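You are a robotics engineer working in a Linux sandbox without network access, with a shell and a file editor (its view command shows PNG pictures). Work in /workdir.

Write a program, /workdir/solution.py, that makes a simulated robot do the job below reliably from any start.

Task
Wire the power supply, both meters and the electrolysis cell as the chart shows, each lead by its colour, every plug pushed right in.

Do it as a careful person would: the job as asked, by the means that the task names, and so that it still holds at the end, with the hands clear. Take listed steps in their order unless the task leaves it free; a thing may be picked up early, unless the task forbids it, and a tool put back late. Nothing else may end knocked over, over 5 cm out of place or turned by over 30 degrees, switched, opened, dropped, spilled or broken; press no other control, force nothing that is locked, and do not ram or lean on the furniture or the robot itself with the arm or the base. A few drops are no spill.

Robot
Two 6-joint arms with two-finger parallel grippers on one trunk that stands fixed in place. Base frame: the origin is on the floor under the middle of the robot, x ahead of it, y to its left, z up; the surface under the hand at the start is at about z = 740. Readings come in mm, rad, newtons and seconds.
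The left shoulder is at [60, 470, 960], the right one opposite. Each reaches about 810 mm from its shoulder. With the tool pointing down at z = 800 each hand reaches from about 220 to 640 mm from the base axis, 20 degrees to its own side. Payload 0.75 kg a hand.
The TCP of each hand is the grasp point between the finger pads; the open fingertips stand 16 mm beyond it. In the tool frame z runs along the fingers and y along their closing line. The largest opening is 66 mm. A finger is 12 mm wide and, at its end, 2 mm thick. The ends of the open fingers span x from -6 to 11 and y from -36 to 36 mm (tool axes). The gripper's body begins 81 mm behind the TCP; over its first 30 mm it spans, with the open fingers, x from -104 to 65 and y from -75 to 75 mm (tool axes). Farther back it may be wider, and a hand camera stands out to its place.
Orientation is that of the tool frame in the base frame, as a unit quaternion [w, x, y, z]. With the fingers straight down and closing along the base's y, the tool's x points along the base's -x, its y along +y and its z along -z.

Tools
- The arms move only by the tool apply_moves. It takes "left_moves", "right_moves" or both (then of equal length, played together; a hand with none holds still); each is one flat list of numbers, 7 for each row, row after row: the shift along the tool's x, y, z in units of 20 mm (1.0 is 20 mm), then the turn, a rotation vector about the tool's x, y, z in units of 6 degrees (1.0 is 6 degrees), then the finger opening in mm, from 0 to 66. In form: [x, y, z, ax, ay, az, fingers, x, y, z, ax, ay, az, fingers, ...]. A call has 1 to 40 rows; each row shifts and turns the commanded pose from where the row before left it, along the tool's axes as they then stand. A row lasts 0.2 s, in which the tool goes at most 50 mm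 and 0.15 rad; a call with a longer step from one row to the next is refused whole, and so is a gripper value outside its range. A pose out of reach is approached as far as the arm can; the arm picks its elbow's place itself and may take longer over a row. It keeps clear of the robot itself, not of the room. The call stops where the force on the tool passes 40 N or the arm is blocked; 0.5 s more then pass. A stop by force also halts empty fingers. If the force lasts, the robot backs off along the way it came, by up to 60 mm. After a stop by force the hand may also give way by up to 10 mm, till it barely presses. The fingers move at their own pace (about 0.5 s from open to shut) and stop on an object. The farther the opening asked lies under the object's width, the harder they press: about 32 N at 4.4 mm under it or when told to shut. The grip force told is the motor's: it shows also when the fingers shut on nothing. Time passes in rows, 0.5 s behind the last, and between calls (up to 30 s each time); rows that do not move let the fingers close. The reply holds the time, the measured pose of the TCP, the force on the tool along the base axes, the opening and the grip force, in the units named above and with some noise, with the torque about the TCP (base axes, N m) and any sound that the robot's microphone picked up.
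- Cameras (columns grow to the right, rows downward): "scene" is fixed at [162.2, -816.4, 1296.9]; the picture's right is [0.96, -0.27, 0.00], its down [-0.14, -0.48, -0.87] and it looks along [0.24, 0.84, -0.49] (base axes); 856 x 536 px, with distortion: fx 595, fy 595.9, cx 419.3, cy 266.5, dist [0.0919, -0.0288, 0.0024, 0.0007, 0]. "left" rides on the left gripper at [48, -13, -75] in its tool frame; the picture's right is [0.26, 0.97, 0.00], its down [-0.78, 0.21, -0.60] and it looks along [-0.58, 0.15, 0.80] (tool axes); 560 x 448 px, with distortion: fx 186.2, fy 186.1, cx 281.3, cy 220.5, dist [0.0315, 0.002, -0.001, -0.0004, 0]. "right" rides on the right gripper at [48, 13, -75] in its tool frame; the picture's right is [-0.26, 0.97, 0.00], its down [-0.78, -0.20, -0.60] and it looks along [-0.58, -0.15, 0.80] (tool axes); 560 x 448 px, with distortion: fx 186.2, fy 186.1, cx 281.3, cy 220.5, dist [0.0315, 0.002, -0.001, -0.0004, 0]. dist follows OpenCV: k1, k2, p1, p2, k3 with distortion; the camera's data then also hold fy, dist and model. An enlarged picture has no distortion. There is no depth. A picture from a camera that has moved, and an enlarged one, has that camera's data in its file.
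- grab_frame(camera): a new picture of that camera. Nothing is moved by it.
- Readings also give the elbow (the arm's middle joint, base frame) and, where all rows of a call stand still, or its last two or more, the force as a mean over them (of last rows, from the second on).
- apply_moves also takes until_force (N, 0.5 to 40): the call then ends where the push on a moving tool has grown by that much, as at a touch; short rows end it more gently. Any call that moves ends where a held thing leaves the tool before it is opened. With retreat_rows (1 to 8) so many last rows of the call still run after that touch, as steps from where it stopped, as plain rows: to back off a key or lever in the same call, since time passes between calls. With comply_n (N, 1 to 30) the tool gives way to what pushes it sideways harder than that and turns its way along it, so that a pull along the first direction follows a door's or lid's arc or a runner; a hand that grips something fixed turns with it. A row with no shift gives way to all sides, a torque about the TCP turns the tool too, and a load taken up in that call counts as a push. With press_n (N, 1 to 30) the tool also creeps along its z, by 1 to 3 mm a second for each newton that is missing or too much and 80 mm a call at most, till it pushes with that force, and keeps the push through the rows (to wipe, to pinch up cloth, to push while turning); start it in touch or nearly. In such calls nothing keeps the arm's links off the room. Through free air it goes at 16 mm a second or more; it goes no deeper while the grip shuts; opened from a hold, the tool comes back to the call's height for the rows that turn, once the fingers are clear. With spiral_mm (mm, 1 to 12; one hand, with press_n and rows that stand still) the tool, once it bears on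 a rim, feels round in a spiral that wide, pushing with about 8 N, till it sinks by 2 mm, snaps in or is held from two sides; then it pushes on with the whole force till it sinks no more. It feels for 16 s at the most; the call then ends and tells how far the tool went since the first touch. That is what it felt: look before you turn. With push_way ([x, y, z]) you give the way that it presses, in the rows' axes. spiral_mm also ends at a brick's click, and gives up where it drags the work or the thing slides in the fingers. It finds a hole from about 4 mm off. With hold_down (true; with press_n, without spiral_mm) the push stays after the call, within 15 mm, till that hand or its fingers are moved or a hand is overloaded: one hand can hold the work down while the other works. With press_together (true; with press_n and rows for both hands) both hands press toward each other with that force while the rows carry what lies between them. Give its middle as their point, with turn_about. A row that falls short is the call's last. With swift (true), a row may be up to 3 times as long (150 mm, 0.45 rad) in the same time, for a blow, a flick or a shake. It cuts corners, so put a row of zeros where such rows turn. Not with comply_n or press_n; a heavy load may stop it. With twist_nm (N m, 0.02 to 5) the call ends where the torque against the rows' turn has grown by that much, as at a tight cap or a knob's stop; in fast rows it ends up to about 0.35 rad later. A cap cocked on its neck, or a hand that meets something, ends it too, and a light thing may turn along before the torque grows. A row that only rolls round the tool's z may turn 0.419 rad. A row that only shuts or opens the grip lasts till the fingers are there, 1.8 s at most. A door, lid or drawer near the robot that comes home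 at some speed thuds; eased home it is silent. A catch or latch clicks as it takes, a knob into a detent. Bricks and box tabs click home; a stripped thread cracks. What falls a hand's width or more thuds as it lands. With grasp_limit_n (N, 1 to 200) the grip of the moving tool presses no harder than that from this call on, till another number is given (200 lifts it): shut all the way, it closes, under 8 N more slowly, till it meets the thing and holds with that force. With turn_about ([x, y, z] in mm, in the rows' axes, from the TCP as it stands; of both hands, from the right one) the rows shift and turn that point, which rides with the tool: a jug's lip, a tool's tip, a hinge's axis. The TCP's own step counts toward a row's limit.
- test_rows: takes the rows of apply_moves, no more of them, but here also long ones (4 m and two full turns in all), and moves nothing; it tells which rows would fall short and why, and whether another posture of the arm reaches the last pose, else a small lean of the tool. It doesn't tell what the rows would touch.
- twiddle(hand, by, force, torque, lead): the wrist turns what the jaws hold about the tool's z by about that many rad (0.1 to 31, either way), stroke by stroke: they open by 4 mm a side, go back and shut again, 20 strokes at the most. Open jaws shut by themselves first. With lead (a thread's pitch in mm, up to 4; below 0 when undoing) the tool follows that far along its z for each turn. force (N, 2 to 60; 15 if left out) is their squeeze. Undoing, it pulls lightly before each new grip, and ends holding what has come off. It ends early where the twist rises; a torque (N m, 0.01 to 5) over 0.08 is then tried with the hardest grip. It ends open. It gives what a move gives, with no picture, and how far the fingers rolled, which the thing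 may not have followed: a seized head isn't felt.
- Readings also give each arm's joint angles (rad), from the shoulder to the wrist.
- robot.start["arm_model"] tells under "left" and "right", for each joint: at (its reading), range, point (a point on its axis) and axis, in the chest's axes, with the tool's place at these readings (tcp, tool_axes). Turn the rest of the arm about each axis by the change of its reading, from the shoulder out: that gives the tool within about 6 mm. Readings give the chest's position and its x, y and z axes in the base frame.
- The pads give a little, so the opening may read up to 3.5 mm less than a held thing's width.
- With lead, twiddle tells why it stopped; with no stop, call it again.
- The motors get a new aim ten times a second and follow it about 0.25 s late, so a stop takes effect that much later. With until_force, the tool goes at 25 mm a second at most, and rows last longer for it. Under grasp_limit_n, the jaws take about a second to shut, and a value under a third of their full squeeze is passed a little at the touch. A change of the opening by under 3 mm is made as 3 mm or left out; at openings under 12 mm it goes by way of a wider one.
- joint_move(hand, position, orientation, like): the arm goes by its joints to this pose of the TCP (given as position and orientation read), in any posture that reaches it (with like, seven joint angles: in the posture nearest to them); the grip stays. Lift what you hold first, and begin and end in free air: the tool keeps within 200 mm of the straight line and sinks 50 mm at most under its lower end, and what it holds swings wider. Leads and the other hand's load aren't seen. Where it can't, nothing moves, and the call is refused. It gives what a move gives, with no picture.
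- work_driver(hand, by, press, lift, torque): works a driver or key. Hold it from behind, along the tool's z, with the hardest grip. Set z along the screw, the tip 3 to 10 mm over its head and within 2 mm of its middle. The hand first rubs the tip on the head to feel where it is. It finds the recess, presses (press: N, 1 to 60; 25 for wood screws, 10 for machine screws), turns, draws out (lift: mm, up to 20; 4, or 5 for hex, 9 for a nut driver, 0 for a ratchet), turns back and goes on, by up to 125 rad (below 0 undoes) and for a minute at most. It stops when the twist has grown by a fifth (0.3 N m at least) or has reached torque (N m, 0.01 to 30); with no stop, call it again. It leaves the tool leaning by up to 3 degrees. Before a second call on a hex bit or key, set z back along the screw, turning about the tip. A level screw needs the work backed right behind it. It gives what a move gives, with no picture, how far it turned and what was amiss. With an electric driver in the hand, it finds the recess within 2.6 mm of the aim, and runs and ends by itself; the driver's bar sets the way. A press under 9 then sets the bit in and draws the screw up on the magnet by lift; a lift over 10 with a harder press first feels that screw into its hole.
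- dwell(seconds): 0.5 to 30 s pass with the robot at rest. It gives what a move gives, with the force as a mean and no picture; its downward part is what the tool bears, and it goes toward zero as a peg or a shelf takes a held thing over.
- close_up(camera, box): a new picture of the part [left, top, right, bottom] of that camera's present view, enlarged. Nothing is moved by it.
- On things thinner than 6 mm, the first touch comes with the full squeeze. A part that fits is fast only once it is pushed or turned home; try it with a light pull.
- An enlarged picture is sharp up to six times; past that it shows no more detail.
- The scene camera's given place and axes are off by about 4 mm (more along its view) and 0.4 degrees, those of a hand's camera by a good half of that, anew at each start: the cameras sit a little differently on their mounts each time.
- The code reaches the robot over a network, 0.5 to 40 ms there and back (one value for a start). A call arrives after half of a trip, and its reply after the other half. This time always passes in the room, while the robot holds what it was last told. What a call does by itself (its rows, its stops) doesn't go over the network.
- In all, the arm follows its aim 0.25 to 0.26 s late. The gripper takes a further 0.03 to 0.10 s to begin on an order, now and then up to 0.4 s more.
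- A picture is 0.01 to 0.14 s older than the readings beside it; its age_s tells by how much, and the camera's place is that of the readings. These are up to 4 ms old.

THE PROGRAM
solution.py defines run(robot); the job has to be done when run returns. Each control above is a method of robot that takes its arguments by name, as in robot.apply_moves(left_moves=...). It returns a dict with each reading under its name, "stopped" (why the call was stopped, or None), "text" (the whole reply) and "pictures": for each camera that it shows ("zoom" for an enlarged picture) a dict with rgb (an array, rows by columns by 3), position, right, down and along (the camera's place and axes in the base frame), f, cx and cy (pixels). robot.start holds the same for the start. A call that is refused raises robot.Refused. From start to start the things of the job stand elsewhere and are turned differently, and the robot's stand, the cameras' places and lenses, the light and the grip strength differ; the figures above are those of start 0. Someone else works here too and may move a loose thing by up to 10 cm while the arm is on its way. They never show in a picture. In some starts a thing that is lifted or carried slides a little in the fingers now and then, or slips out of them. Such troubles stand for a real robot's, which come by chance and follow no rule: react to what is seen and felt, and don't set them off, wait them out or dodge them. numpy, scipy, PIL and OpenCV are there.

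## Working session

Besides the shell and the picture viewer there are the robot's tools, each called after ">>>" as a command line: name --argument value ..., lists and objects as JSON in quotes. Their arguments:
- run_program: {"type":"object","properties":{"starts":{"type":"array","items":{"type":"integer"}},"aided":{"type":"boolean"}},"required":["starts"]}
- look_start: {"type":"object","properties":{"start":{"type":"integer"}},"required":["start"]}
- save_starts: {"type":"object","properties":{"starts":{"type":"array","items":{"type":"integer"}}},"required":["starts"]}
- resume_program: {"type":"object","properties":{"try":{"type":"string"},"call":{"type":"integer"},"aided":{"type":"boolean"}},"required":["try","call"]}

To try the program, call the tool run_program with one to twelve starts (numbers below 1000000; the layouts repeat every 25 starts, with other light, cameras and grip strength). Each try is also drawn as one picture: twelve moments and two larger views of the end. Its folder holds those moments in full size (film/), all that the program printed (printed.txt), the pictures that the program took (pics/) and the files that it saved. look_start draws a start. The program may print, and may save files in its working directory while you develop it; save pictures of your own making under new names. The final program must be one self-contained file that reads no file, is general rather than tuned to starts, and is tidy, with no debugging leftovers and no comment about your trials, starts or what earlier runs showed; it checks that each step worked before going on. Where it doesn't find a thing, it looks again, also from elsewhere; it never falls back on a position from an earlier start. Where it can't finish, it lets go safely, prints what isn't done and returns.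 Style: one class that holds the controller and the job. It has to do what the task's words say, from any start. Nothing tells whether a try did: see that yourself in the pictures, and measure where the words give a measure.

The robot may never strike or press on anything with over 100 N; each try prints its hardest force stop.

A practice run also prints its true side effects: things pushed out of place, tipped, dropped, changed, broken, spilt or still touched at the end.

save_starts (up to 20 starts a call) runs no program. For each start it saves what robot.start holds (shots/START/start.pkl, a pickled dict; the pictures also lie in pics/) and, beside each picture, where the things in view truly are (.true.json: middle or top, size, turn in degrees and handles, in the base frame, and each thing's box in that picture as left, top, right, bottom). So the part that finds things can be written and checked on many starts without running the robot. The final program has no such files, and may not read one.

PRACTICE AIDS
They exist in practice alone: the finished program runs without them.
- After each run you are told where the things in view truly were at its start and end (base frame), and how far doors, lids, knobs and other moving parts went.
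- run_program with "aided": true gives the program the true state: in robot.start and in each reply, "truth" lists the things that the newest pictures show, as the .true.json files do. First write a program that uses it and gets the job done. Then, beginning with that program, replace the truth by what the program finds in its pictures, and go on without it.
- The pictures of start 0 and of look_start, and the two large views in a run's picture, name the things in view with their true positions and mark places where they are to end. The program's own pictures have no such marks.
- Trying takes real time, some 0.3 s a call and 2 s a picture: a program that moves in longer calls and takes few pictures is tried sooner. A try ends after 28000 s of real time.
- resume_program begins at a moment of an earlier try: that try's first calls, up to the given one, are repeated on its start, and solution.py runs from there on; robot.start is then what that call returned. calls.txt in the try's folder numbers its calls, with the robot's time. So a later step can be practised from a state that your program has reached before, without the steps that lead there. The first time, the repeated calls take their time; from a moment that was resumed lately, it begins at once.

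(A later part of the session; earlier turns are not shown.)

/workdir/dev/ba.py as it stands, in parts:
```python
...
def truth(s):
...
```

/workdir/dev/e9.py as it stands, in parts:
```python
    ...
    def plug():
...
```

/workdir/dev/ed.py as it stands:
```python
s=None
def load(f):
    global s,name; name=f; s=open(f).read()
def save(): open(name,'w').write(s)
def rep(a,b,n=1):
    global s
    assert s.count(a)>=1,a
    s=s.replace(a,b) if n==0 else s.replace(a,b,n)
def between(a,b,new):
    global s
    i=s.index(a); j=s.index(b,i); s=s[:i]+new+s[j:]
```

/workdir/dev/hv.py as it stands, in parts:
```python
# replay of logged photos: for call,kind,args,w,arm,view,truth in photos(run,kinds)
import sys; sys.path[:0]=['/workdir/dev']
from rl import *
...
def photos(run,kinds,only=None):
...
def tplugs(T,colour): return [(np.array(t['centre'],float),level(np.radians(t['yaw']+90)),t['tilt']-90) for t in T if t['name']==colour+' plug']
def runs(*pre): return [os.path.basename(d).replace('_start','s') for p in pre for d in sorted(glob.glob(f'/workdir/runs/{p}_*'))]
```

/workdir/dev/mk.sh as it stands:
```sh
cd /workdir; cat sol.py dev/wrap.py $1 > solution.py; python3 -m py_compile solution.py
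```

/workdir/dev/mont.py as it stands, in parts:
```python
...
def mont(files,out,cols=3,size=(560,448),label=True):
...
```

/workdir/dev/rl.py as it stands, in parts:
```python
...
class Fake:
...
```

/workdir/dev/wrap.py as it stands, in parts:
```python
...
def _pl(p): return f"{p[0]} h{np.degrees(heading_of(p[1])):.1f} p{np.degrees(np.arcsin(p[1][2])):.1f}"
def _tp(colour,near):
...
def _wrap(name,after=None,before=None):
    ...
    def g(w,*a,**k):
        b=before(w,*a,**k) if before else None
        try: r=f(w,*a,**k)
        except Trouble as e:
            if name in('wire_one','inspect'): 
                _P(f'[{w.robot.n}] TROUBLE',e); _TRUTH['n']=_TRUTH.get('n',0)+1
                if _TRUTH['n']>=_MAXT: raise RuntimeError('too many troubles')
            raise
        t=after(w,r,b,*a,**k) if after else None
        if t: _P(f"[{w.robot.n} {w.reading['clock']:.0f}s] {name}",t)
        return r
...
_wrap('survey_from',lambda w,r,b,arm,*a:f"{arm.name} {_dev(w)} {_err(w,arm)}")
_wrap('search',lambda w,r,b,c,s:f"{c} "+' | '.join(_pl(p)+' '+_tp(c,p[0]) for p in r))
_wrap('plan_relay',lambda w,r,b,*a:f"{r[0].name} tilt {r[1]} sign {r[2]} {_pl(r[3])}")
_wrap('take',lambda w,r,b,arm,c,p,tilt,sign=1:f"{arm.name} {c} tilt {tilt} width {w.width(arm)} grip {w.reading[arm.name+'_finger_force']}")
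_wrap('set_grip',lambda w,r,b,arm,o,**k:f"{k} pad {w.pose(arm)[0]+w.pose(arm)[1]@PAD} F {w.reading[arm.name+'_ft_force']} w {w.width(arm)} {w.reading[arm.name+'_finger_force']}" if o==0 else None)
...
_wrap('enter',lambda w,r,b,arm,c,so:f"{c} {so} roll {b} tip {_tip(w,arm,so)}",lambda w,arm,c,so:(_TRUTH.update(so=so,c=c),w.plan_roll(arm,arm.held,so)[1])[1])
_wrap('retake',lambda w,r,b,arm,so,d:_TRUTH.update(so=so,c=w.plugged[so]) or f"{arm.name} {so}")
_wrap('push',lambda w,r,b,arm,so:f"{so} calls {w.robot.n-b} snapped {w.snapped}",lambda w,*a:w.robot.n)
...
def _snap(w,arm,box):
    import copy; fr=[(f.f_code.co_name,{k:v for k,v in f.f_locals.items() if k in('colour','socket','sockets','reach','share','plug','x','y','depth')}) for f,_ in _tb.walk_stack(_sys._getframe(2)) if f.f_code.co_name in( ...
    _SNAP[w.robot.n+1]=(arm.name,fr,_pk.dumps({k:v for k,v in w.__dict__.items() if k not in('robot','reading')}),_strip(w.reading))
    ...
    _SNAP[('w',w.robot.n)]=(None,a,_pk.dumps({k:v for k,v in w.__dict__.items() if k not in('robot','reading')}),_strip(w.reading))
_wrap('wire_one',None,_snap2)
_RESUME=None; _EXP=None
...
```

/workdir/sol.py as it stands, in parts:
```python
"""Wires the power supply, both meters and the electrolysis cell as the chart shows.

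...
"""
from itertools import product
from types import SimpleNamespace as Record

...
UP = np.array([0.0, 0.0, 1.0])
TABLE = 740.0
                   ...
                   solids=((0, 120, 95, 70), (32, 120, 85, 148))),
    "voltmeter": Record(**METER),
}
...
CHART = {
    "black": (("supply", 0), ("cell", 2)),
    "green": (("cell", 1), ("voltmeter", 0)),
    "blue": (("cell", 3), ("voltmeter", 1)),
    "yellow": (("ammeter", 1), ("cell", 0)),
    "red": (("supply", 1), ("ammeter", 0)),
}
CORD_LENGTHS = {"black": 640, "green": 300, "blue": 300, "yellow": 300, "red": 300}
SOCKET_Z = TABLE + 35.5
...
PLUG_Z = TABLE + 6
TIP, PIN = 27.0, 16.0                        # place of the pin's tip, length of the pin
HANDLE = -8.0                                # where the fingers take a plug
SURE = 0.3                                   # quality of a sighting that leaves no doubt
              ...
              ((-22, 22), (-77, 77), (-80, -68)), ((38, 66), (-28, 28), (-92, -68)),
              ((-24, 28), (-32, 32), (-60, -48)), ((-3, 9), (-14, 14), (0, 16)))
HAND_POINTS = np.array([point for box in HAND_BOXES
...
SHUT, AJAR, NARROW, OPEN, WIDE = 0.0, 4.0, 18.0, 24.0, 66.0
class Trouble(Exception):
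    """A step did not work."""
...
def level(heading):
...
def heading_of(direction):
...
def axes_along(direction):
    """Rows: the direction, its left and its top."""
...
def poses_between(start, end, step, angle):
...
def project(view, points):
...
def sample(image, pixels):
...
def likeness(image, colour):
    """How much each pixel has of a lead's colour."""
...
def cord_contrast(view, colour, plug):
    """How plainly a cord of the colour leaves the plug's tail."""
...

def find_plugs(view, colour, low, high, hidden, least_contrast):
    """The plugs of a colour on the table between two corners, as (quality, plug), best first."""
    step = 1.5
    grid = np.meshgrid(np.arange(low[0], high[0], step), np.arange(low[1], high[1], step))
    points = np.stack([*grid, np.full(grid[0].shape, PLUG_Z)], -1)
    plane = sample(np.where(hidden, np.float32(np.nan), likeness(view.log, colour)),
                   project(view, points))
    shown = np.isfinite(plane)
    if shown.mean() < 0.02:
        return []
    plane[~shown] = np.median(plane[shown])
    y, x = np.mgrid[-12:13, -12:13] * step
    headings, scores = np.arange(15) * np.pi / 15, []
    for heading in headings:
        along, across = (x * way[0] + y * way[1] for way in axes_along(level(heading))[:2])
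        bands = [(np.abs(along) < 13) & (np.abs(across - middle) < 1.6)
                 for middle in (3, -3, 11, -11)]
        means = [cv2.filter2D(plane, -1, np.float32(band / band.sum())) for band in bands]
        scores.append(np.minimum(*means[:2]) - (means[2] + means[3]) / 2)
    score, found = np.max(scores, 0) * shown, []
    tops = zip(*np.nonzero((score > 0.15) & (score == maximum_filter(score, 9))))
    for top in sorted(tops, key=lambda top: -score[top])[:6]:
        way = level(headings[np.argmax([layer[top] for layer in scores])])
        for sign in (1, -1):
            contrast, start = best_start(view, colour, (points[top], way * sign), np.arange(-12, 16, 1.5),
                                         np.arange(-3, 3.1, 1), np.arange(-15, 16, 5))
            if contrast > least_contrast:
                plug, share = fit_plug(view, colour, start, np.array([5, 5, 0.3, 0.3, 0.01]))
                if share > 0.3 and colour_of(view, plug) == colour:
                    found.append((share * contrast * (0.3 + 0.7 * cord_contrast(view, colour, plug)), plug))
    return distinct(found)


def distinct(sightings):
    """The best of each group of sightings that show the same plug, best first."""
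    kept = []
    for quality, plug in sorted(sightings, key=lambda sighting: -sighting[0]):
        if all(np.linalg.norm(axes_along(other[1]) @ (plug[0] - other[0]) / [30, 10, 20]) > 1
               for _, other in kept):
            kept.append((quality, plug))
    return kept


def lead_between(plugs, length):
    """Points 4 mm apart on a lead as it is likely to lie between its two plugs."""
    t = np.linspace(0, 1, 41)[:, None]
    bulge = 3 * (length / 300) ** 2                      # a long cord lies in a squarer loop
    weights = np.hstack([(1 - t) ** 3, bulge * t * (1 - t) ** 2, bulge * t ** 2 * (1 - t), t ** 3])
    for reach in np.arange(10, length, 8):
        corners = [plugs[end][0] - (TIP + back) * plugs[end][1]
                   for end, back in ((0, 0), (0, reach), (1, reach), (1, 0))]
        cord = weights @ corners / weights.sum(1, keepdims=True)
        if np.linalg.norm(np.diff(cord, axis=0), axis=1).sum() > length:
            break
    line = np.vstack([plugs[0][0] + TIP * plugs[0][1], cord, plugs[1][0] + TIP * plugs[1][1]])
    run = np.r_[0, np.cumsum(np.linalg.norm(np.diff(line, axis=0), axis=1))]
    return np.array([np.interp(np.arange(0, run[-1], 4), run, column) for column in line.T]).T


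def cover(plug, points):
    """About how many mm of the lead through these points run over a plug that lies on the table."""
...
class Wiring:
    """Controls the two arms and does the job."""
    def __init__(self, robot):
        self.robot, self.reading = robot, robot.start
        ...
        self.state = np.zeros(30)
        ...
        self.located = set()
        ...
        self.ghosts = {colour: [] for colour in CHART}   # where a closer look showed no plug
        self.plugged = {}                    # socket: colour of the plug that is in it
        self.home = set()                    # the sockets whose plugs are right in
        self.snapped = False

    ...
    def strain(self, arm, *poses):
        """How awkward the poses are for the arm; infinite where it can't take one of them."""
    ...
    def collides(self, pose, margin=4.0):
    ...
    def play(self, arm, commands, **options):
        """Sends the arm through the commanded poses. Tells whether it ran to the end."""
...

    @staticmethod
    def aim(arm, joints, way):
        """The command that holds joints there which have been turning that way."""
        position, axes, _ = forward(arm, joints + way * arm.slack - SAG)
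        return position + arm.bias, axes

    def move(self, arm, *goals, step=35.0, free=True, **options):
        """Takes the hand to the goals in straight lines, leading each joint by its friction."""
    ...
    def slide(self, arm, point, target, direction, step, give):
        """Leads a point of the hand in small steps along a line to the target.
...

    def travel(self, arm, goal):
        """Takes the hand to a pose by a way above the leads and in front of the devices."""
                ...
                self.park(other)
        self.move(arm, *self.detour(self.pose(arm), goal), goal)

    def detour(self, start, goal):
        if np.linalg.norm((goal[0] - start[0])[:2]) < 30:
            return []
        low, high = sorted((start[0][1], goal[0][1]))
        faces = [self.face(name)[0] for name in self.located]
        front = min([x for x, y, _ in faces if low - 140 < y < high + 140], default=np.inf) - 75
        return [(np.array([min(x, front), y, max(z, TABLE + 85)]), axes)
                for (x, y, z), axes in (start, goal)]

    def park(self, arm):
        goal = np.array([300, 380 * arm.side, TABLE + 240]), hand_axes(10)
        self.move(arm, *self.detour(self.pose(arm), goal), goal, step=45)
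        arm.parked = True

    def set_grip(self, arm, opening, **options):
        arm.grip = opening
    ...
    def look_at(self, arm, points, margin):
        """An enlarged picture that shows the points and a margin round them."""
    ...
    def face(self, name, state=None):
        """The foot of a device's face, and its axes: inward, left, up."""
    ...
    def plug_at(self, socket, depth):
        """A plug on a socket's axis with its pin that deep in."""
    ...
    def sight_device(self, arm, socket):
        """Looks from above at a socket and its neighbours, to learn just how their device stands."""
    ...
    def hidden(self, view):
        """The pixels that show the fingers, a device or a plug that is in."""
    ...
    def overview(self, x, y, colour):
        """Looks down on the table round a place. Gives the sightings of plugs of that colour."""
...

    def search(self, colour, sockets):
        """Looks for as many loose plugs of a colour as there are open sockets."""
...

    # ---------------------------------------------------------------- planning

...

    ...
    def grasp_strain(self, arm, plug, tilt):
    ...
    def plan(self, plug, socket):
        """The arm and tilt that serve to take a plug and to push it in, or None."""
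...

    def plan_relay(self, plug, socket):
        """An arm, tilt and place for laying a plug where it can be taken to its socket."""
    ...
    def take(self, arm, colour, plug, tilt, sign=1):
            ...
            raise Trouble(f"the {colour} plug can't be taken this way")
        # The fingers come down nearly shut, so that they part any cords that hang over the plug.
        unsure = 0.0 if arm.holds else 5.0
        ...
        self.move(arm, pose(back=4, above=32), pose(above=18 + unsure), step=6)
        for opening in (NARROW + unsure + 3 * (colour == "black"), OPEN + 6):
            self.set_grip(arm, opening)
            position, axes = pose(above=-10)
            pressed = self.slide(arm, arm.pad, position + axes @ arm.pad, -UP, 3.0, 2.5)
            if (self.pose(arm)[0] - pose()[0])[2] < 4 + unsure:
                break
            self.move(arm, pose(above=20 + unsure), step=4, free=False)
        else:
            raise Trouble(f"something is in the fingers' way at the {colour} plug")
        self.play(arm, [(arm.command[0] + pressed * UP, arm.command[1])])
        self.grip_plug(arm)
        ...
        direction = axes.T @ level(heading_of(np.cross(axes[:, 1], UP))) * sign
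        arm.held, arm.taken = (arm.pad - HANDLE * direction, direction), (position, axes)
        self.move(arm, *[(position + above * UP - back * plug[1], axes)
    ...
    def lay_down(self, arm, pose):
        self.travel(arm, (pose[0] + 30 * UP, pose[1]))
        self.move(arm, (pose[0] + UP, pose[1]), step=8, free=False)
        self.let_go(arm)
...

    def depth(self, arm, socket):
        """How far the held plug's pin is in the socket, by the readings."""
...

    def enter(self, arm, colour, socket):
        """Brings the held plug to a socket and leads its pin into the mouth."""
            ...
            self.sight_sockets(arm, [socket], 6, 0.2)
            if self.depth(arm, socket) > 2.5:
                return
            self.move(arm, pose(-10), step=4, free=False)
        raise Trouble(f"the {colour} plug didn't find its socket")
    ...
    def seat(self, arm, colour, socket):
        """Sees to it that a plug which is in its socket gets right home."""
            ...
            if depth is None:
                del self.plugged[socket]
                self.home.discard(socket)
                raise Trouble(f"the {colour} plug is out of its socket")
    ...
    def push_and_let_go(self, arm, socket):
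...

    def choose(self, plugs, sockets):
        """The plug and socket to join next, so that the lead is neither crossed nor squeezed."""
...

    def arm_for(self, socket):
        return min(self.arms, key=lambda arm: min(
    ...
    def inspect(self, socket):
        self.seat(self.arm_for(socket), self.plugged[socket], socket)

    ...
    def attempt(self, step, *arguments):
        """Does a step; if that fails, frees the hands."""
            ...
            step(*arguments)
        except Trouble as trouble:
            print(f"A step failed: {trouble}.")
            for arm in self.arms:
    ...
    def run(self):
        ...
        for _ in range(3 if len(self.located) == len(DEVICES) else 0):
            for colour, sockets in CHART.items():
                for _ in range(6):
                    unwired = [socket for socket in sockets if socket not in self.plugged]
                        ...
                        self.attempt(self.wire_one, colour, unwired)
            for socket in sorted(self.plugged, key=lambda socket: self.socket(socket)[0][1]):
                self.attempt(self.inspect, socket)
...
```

View /workdir/v/m.png

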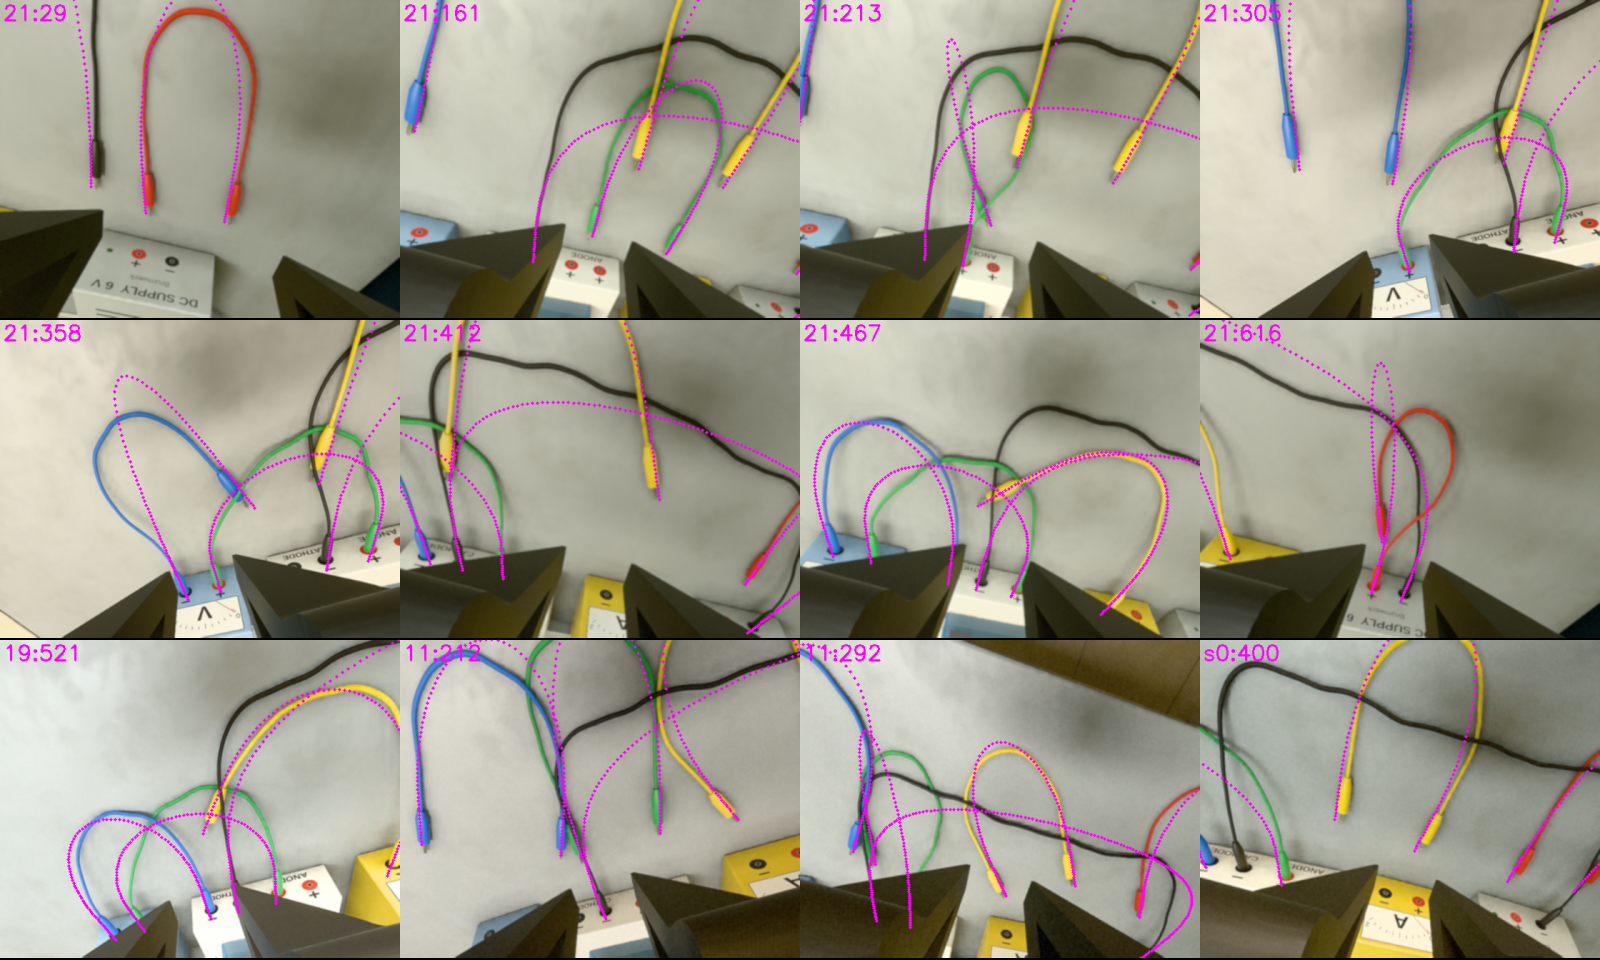

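```bash
cd /workdir && cat > /tmp/e.py <<'E'
import sys; sys.path[:0]=['/workdir/dev']
import ed
ed.load('/workdir/sol.py')
ed.rep('''{"black": 640, "green": 300, "blue": 300, "yellow": 300, "red": 300}''','''{"black": 710, "green": 305, "blue": 305, "yellow": 305, "red": 305}''')
ed.rep('''def find_plugs(''','''def band_means(plane, step, heading, half_length, middles):
    """A picture's means over narrow bands of one heading that pass so far beside each pixel."""
    y, x = np.mgrid[-12:13, -12:13] * step
    along, across = (x * way[0] + y * way[1] for way in axes_along(level(heading))[:2])
    bands = [(np.abs(along) < half_length) & (np.abs(across - middle) < 1.07 * step) for middle in middles]
    return [cv2.filter2D(plane, -1, np.float32(band / band.sum())) for band in bands]


def overlain(view, colour, plug):
    """How plainly another lead's cord runs along a plug, where the fingers would enclose it."""
    step = 1.0
    along, aside = np.meshgrid(np.arange(-40, 35, step), np.arange(-24, 24, step))
    pixels = project(view, plug[0] + np.dstack([along, aside, 0 * along + 8]) @ axes_along(plug[1]))
    between, best = (np.abs(along + 5) < 17) & (np.abs(aside) < 8), 0.0
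    for other, heading in product(set(CHART) - {colour}, np.linspace(-0.8, 0.8, 9)):
        plane = np.nan_to_num(sample(likeness(view.log, other), pixels))
        middle, *sides = band_means(plane, step, heading, 9, (0, -5, 5))
        best = max(best, (middle - np.maximum(*sides))[between].max())
    return best


def find_plugs(''')
ed.between('''    y, x = np.mgrid[-12:13, -12:13] * step
    headings, scores''','''        scores.append(np.minimum(*means[:2])''','''    headings, scores = np.arange(15) * np.pi / 15, []
    for heading in headings:
        means = band_means(plane, step, heading, 13, (3, -3, 11, -11))
''')
ed.save()
E
python3 /tmp/e.py; cat > dev/t15.py <<'E'
# overlain scores on take photos
import sys; sys.path[:0]=['/workdir/dev']
from hv import *
from mont import mont
R=[]
for run in runs(*sys.argv[1].split(',')):
    for c,k,a,w,arm,v,T in photos(run,('take',)):
        p=a['plug']; f=find_plugs(v,a['colour'],p[0]-50,p[0]+50,w.hidden(v),0.45)
        if not f: continue
        p=min(f,key=lambda o:np.linalg.norm(o[1][0]-p[0]))[1]
        s=sol.overlain(v,a['colour'],p)
        im=np.ascontiguousarray((255*(v.rgb/255)**0.7).astype(np.uint8)[...,::-1]); cv2.putText(im,f'{run[1:]}:{c} {a["colour"][:3]} {s:.2f}',(4,34),0,1.2,(255,0,255),2)
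        R.append((s,im))
R.sort(key=lambda r:-r[0]); print(np.round([r[0] for r in R],2).tolist())
n=int(sys.argv[2]) if len(sys.argv)>2 else 0
mont([r[1] for r in R[n:n+24]],'/workdir/v/m.png',6,(266,213))
E
python3 dev/t15.py 018,019
```

```text
[2.0899999141693115, 1.940000057220459, 1.940000057220459, 1.9199999570846558, 1.8600000143051147, 1.7200000286102295, 1.7000000476837158, 1.6699999570846558, 1.659999966621399, 1.5800000429153442, 1.440000057220459, 1.2400000095367432, 0.8600000143051147, 0.8199999928474426, 0.7900000214576721, 0.7599999904632568, 0.6700000166893005, 0.6700000166893005, 0.6600000262260437, 0.6499999761581421, 0.6399999856948853, 0.6299999952316284, 0.5799999833106995, 0.5600000023841858, 0.5299999713897705, 0.5299999713897705, 0.5199999809265137, 0.5199999809265137, 0.5199999809265137, 0.5, 0.49000000953674316, 0.47999998927116394, 0.46000000834465027, 0.46000000834465027, 0.44999998807907104, 0.4300000071525574, 0.4300000071525574, 0.41999998688697815, 0.4099999964237213, 0.4099999964237213, 0.4099999964237213, 0.4000000059604645, 0.38999998569488525, 0.38999998569488525, 0.38999998569488525, 0.38999998569488525, 0.3700000047683716, 0.3700000047683716, 0.3499999940395355, 0.3499999940395355, 0.3400000035762787, 0.33000001311302185, 0.3199999928474426, 0.3100000023841858, 0.3100000023841858, 0.3100000023841858, 0.28999999165534973, 0.28999999165534973, 0.27000001072883606, 0.25, 0.25, 0.23999999463558197, 0.23999999463558197, 0.23000000417232513, 0.23000000417232513, 0.2199999988079071, 0.2199999988079071, 0.2199999988079071, 0.17000000178813934, 0.14000000059604645, 0.10999999940395355]
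```

View /workdir/v/m.png

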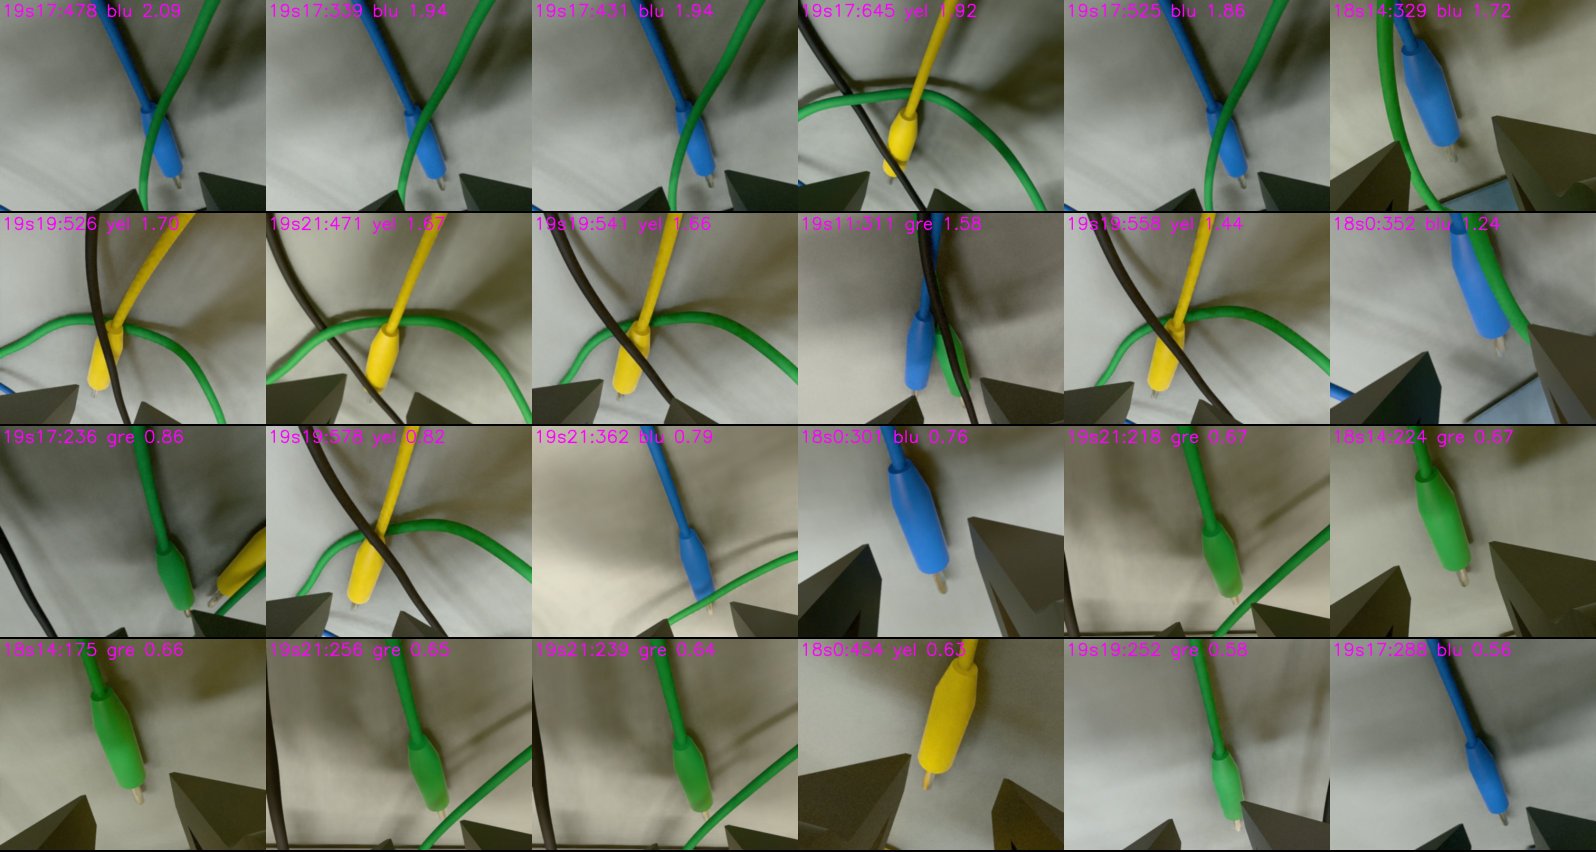

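```bash
cd /workdir && cat > /tmp/e.py <<'E'
import sys; sys.path[:0]=['/workdir/dev']
import ed
ed.load('/workdir/sol.py')
ed.rep('''from itertools import product
''','''from collections import Counter
from functools import lru_cache
from itertools import product
''')
ed.rep('''CORD_LENGTHS =''','''COLOURS = {socket: colour for colour, sockets in CHART.items() for socket in sockets}
CORD_LENGTHS =''')
ed.rep('''((-24, 28), (-32, 32), (-60, -48)), ((-3, 9), (-14, 14), (0, 16)))''','''((-24, 28), (-32, 32), (-60, -48)), ((-3, 9), (-14, 14), (0, 16)),
              ((-35, 35), (-35, 35), (-210, -128)))''')
ed.rep('''def find_plugs(view, colour, low, high, hidden, least_contrast):
    """The plugs of a colour on the table between two corners, as (quality, plug), best first."""''','''def find_plugs(view, colour, low, high, hidden, least_contrast, likely=level(0)):
    """The plugs of a colour on the table between two corners, as (quality, plug), best first."""''')
ed.rep('''                    found.append((share * contrast * (0.3 + 0.7 * cord_contrast(view, colour, plug)), plug))
''','''                    corded = 0.3 + 0.7 * cord_contrast(view, colour, plug)
                    found.append((share * contrast * corded * (0.75 + 0.25 * plug[1] @ likely), plug))
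''')
ed.between('''def distinct(''','''def lead_between''','''def coincide(plug, other):
    return np.linalg.norm(axes_along(other[1]) @ (plug[0] - other[0]) / [30, 10, 20]) < 1


def distinct(sightings):
    """The best of each group of sightings that show the same plug, best first."""
    kept = []
    for quality, plug in sorted(sightings, key=lambda sighting: -sighting[0]):
        if not any(coincide(plug, other) for _, other in kept):
            kept.append((quality, plug))
    return kept


def pooled(sightings):
    """The plugs seen from several places; sightings that agree back each other."""
    return distinct([(0.5 * quality + 0.5 * sum(backing for backing, other in sightings
                                                if coincide(plug, other) and plug[1] @ other[1] > 0.9), plug)
                     for quality, plug in sightings])


''')
ed.rep('''        self.plugged = {}                    # socket: colour of the plug that is in it
''','''        self.fresh = set()                   # the leads seen since anything was last handled
        self.setbacks = Counter()            # failed tries in a row at each socket's plug
        self.relays = Counter()              # how often each socket's plug has been laid aside
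        self.plugged = set()                 # the sockets that have their plugs
''')
ed.between('''    def detour(self, start, goal):''','''    def park(''','''    def detour(self, start, goal):
        low, high = sorted((start[0][1], goal[0][1]))
        faces = [self.face(name)[0] for name in self.located]
        front = min([x for x, y, _ in faces if low - 140 < y < high + 140], default=np.inf) - 75
        ways = [[(np.array([min(x, front), y, max(z, TABLE + height)]), axes)
                 for (x, y, z), axes in (start, goal)] for height in (85, 140, 190)]
        if np.linalg.norm((goal[0] - start[0])[:2]) < 30:
            ways.insert(0, [start])
        for way in ways:
            if not any(self.collides(pose, 0) for leg in zip(way, way[1:] + [goal])
                       for pose in poses_between(*leg, 20, 0.15)):
                return way
        raise Trouble("a device is in the hand's way")

''')
ed.rep('''        if np.linalg.norm((goal[0] - start[0])[:2]) < 30:
            ways.insert(0, [start])
''','''        if np.linalg.norm((goal[0] - start[0])[:2]) < near:
            ways.insert(0, [start])
''')
ed.rep('''                return way
        raise Trouble("a device''','''                return [pose for pose in way if pose is not start]
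        raise Trouble("a device''')
ed.rep('def detour(self, start, goal):','def detour(self, start, goal, near=30.0):')
ed.rep('def travel(self, arm, goal):','def travel(self, arm, goal, near=30.0):')
ed.rep('''        self.move(arm, *self.detour(self.pose(arm), goal), goal)
''','''        self.move(arm, *self.detour(self.pose(arm), goal, near), goal)
''')
ed.between('''    def search(self, colour, sockets):''','''    # ---------------------------------------------------------------- planning''','''    def unwired(self, colour):
        return [socket for socket in CHART[colour] if socket not in self.plugged]

    def search(self, colour):
        """Looks for as many loose plugs of a colour as there are open sockets for them."""
        mouths = [self.socket(socket)[0] for socket in self.unwired(colour)]
        likely = [plug[0][1] for plug in self.loose[colour]] or [mouth[1] for mouth in mouths]
        if np.ptp(likely) < 180:
            likely = [np.mean(likely)]
        others = sorted(range(-400, 501, 150), key=lambda y: min(abs(y - near) for near in likely))
        sightings, self.loose[colour] = [], []
        for back, y in [*product([105], likely + others), *product([170], others)]:
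            sightings += self.overview(self.front() - back, y, colour)
            best = pooled(sightings)[:len(mouths)]
            if sum(quality > SURE for quality, _ in best) == len(mouths):
                break
        if not best:
            raise Trouble(f"no loose {colour} plug is to be seen")
        self.loose[colour] = [plug for quality, plug in best if quality > min(SURE, 0.3 * best[0][0])]
        self.fresh.add(colour)

    def sight_loose(self, arm, colour, plug, tilt, sign=1):
        """Looks closely at a plug from above its grasp. Gives it, and whether a cord lies along it."""
        arm.grip = OPEN
        for _ in range(4):
            above = self.grasp_pose(self.faced(plug, sign), tilt, arm.pad, back=12, above=38)
            self.travel(arm, above)
            corners = np.array(list(product((-52, 32), (-35, 35), [0])))
            view = self.look_at(arm, plug[0] + corners @ axes_along(plug[1]), 3)
            found = find_plugs(view, colour, plug[0] - 50, plug[0] + 50, self.hidden(view), 0.45, plug[1])
            self.fresh.discard(colour)
            if not found:
                self.ghosts[colour].append(plug[0])
                raise Trouble(f"the {colour} plug isn't where it was")
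            before, plug = plug, min((other for _, other in found),
                                     key=lambda other: np.linalg.norm(other[0] - plug[0]))
            if not np.isfinite(self.strain(arm, self.grasp_pose(self.faced(plug, sign), tilt))):
                raise Trouble(f"the {colour} plug can't be taken as planned")
            if np.linalg.norm(plug[0] - before[0]) < 12 and plug[1] @ before[1] > 0.98:
                break
        return plug, overlain(view, colour, plug) > 1.05

''')
ed.rep('''    @staticmethod
    def grasp_pose(''','''    @staticmethod
    def faced(plug, sign):
        """A plug as a hand takes it that faces its way (sign 1) or the other way (sign -1)."""
        return plug[0] + HANDLE * (1 - sign) * plug[1], plug[1] * sign

    @staticmethod
    def grasp_pose(''')
ed.between('''    def plan_relay(self, plug, socket):''','''        # The fingers come down nearly shut''','''    def pairs(self):
        """The loose plug that is meant for each open socket, so that no lead gets twisted."""
        pairs = {}
        for colour, plugs in self.loose.items():
            sockets = self.unwired(colour)
            if len(plugs) == 1:
                sockets.sort(key=lambda socket: np.linalg.norm(self.socket(socket)[0] - plugs[0][0]))
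            pairs.update(zip(sockets, sorted(plugs, key=lambda plug: -plug[0][1])))
        return pairs

    def ends(self, colour, waiting):
        """A lead's two plugs when all but the waiting ones are in their sockets."""
        return [waiting.get(socket) or self.plug_at(socket, PIN) for socket in CHART[colour]]

    def in_way(self, socket, colour, waiting):
        """The points of a lead that could lie over the plug for a socket."""
        points = lead_between(self.ends(colour, waiting), CORD_LENGTHS[colour])
        if socket in CHART[colour]:
            return points[:-45] if CHART[colour].index(socket) else points[45:]
        return points

    def next_socket(self):
        """The first socket of the order that covers loose plugs least and drags them least."""
        pairs = self.pairs()

        @lru_cache(None)
        def bother(socket, colour, left):
            waiting = {other: pairs[other] for other in left}
            cost = cover(pairs[socket], self.in_way(socket, colour, waiting)) ** 2 / 30
            if socket in left and len(left) == 2:
                spans = [np.linalg.norm(np.subtract(*(plug[0] for plug in self.ends(colour, state))))
                         for state in (waiting, {other: pairs[other] for other in left - {socket}})]
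                cost += 0.15 * abs(spans[1] - spans[0] - 30)
            return cost

        @lru_cache(None)
        def cost_from(socket, left):
            return (sum(bother(socket, colour, left.intersection(CHART[colour])) for colour in CHART)
                    + min((cost_from(other, left - {socket}) for other in left - {socket}), default=0))

        return min(pairs, default=None, key=lambda socket: (self.setbacks[socket] // 4,
                                                            cost_from(socket, frozenset(pairs))))

    def plan_relay(self, plug, socket):
        """An arm, tilt and sign for taking a plug, and a clear place from which it can be wired."""
        mouth = self.socket(socket)[0]
        now, later = (np.vstack([self.in_way(socket, colour, waiting) for colour in CHART])
                      for waiting in (self.pairs(), {}))
        asides = np.r_[np.arange(-90, 91, 15), np.linspace(0, mouth[1] - plug[0][1], 7)]
        spots = [np.array([mouth[0] - back, plug[0][1] + aside, PLUG_Z])
                 for back, aside in product((80, 105, 130, 160), asides) if abs(aside) >= 30]
        spots.sort(key=lambda spot: cover((spot, level(0)), now) + 0.6 * cover((spot, level(0)), later)
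                   + 0.15 * np.linalg.norm(spot - plug[0]) + 0.05 * abs(spot - mouth)[1])
        heading = heading_of(plug[1])
        ahead = level(heading - np.clip(heading, -1.6, 1.6))
        arms = sorted(self.arms, key=lambda arm: -arm.side * plug[0][1])
        for spot in spots:
            for sign, tilt, arm in product((1, -1), (25, 12, 0), arms):
                if all(np.isfinite(self.grasp_strain(arm, self.faced(end, sign), tilt))
                       for end in (plug, (spot, ahead))):
                    if all(self.plan((spot + [0, aside, 0], level(0)), socket) for aside in (-15, 15)):
                        return arm, tilt, sign, (spot, ahead)
                    break
        raise Trouble("a plug lies where no hand can take it")

    # ---------------------------------------------------------------- handling

    def take(self, arm, colour, plug, tilt, sign=1, forward=0.0):
        """Picks a plug up from the table, that much nearer to its pin than usual."""
        def pose(back=0.0, above=0.0):
            return self.grasp_pose(self.faced(plug, sign), tilt, arm.pad, back - forward * sign, above)

        def lower(above, give):
            position, axes = pose(above=above)
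            return self.slide(arm, arm.pad, position + axes @ arm.pad, -UP, 3.0, give)

        self.fresh.clear()
''')
ed.between('''        for opening in (NARROW + unsure''','''        self.play(arm, [(arm.command[0] + pressed * UP''','''        for opening in (NARROW + unsure + 3 * (colour == "black"), OPEN + 6):
            self.set_grip(arm, opening)
            pressed = lower(4 + unsure, 8) or lower(-10, 2.6)
            if (self.pose(arm)[0] - pose()[0])[2] < 6 + unsure:
                break
            self.move(arm, pose(above=20 + unsure), step=4, free=False)
        else:
            raise Trouble(f"something is in the fingers' way at the {colour} plug")
''')
ed.rep('''(arm.pad - HANDLE * direction, direction), (position, axes)''','''(arm.pad - (HANDLE + forward) * direction, direction), (position, axes)''')
ed.rep('''        self.travel(arm, (pose[0] + 30 * UP, pose[1]))
''','''        self.travel(arm, (pose[0] + 24 * UP, pose[1]), near=110)
''')
ed.between('''    def depth(self, arm, socket):''','''    def enter(''','''    def tip(self, arm, socket):
        """Where the held plug's tip is by the readings: into the socket, to its left, above it."""
        position, axes = self.pose(arm)
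        mouth, inward = self.socket(socket)
        return axes_along(inward) @ (position + axes @ (arm.held[0] + TIP * arm.held[1]) - mouth)

    def depth(self, arm, socket):
        return self.tip(arm, socket)[0]

''')
ed.rep('''            if self.depth(arm, socket) > 2.5:
                return
''','''            if self.depth(arm, socket) > 2.5 and np.linalg.norm(self.tip(arm, socket)[1:]) < 5:
                return
''')
ed.rep('''                del self.plugged[socket]
''','''                self.plugged.discard(socket)
''')
ed.between('''    def choose(self, plugs, sockets):''','''    def arm_for(''','''    def relay(self, plug, socket):
        """Lays the plug for a socket down at a better place."""
        colour = COLOURS[socket]
        self.setbacks[socket] += 1
        arm, tilt, sign, spot = self.plan_relay(plug, socket)
        seen, _ = self.sight_loose(arm, colour, plug, tilt, sign)
        self.take(arm, colour, seen, tilt, sign, (0, 0, 7, -6)[self.setbacks[socket] % 4])
        self.lay_down(arm, self.grasp_pose(self.faced(spot, sign), tilt, arm.pad))
        self.loose[colour] = [spot if coincide(other, plug) else other for other in self.loose[colour]]
        self.setbacks[socket] = 0
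        self.relays[socket] += 1
        self.search(colour)

    def wire(self, plug, socket):
        """Takes a plug and pushes it into its socket, unless it first has to be laid elsewhere."""
        colour, way = COLOURS[socket], self.plan(plug, socket)
        if way is None or self.setbacks[socket] % 4:
            return self.relay(plug, socket)
        arm, tilt = way
        self.sight_device(arm, socket)
        seen, entangled = self.sight_loose(arm, colour, plug, tilt)
        if entangled and self.relays[socket] < 3:
            return self.relay(seen, socket)
        self.setbacks[socket] += 1
        self.take(arm, colour, seen, tilt)
        self.enter(arm, colour, socket)
        self.loose[colour] = [other for other in self.loose[colour] if other is not plug]
        self.plugged.add(socket)
        self.setbacks[socket] = 0
        self.push_and_let_go(arm, socket)
        self.seat(arm, colour, socket)
        if self.unwired(colour):
            self.search(colour)

    def wire_next(self):
        """Wires the plug whose turn it is; but first clears away any that its cord would cover."""
        socket = self.next_socket()
        if COLOURS[socket] not in self.fresh:
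            return self.search(COLOURS[socket])
        mouth, inward = self.socket(socket)
        lane = mouth - np.outer(np.arange(0, 120, 4), inward)
        pairs = self.pairs()
        for other, plug in pairs.items():
            if other != socket and self.relays[other] + self.setbacks[other] < 2 and cover(plug, lane) > 33:
                return self.relay(plug, other)
        self.wire(pairs[socket], socket)

''')
ed.rep('self.seat(self.arm_for(socket), self.plugged[socket], socket)','self.seat(self.arm_for(socket), COLOURS[socket], socket)')
ed.rep('''        except Trouble as trouble:
            print(f"A step''','''        except (Trouble, self.robot.Refused) as trouble:
            print(f"A step''')
ed.between('''            for colour, sockets in CHART.items():
                for _ in range(6):''','''            for socket in sorted(self.plugged''','''            for colour in filter(self.unwired, CHART):
                self.attempt(self.search, colour)
            for _ in range(70):
                if self.pairs():
                    self.attempt(self.wire_next)
''')
ed.save()
ed.load('/workdir/dev/wrap.py')
ed.rep("('wire_one','inspect')","('wire_next','inspect')")
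ed.rep('''_wrap('search',lambda w,r,b,c,s:f"{c} "+' | '.join(_pl(p)+' '+_tp(c,p[0]) for p in r))''','''_wrap('search',lambda w,r,b,c:f"{c} calls {w.robot.n-b} "+' | '.join(_pl(p)+' '+_tp(c,p[0]) for p in w.loose[c]),lambda w,c:w.robot.n)
_wrap('sight_loose',lambda w,r,b,arm,c,p,*a:f"{c} {_pl(r[0])} {_tp(c,r[0][0])} {'OVERLAIN' if r[1] else ''}")''')
ed.rep('''lambda w,r,b,*a:f"{r[0].name} tilt {r[1]} sign {r[2]} {_pl(r[3])}")''','''lambda w,r,b,p,so:f"{so} {r[0].name} tilt {r[1]} sign {r[2]} from {_pl(p)} to {_pl(r[3])}")''')
ed.rep("arm,c,p,tilt,sign=1:","arm,c,p,tilt,*a:")
ed.rep("c=w.plugged[so]","c=COLOURS[so]")
ed.rep("'sight_held','take','overview'","'sight_held','sight_loose','overview'")
ed.rep("_wrap('wire_one',None,_snap2)","_wrap('wire_next',None,_snap2)")
ed.rep("_MAXT=6","_MAXT=8")
ed.save()
E
python3 /tmp/e.py; python3 -m py_compile sol.py; cat > dev/t16.py <<'E'
# planned order on the true layouts (static)
import sys,time; sys.path[:0]=['/workdir/dev']
from hv import *
from ba import truth
L,F=load('019s21')
REL={'supply':183,'ammeter':0,'cell':-180,'voltmeter':-380}; NM={'supply':'power supply','cell':'electrolysis cell'}
for s in range(25):
    T=truth(s); T=T if isinstance(T,list) else list(T.values())
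    w=Wiring(Fake(L)); n,t=[(n,t) for n in REL for t in T if t['name']==NM.get(n,n)][0]
    for m in REL: w.state[w.slots[m]]=t['centre'][0]-60,t['centre'][1]-REL[n]+REL[m],0; w.located.add(m)
    for c in CHART: w.loose[c]=[p[:2] for p in tplugs(T,c)]
    o=[]; t0=time.time()
    for i in range(25):
        so=w.next_socket()
        if so is None: break
        P=w.pairs(); mouth,inw=w.socket(so); lane=mouth-np.outer(np.arange(0,120,4),inw)
        b=[x for x in P if x!=so and w.relays[x]<2 and cover(P[x],lane)>33]
        nm=lambda so:{'black':'k'}.get(COLOURS[so],COLOURS[so][0])+'LR'[CHART[COLOURS[so]].index(so)]
        if not b and w.plan(P[so],so) is None: b=[so]; o.append('!')
        if b:
            x=b[0]; r=w.plan_relay(P[x],x); w.loose[COLOURS[x]]=[r[3] if p is P[x] else p for p in w.loose[COLOURS[x]]]; w.relays[x]+=1
            o.append(f"[{nm(x)} {r[3][0][0]-P[x][0][0]:.0f},{r[3][0][1]-P[x][0][1]:.0f}]"); continue
        cv=sum(cover(P[so],w.in_way(so,c,P)) for c in CHART); o.append(nm(so)+(f"({cv:.0f})" if cv>15 else ''))
        w.plugged.add(so); w.loose[COLOURS[so]]=[p for p in w.loose[COLOURS[so]] if p is not P[so]]
    print(s,' '.join(o),f"{time.time()-t0:.0f}s")
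E
python3 dev/t16.py
```

```text
0 bR yL gL bL yR rR gR rL kL kR 7s
1 gL yL yR rR kL rL kR bL gR bR 7s
2 gL yL yR rL kL kR gR bR bL rR 5s
3 gL bR bL gR rL kL kR yL yR rR 6s
4 yL rR rL kL kR gL bR bL gR yR 7s
5 gL yR yL rL rR(20) kL bL gR bR kR 5s
6 gR yR yL rL rR kL kR bL bR gL 5s
7 gL gR yR yL rR rL kL kR(27) bL bR 6s
8 gL bR yL yR rL kL bL gR kR rR 9s
9 gL yR yL rR rL kL kR gR bR bL 9s
10 bR bL rL gR rR kL kR(34) gL yR yL 6s
11 kL bR yL gL rR yR rL kR gR bL 5s
12 gL yR yL rR rL kL kR(21) bR gR bL 5s
13 gL bR yL rL kL kR gR bL yR rR 5s
14 yR yL gL rL kL kR bR bL gR rR 6s
15 gL yL yR rL rR kL kR gR bR bL 6s
16 gL yR bR yL rL rR kL bL gR kR 8s
17 bR bL gR rL gL yL yR rR(17) kL kR 6s
18 gL yL rL kL kR gR bL bR yR rR(19) 8s
19 gL kR gR yR bL bR yL rL kL rR 7s
20 gL yR yL kL kR gR bL rR bR rL 7s
21 bR rR rL kL kR bL ! [gR -116,-90] gR gL yL yR 15s
22 gL yR rL kL kR gR bL bR yL rR 7s
23 kL kR gL gR bR bL(47) yR yL rR rL 7s
24 gL yR rL bR yL rR kL kR bL gR(16) 8s
```

```bash
cd /workdir && sh dev/mk.sh
```

```text
(no output)
```

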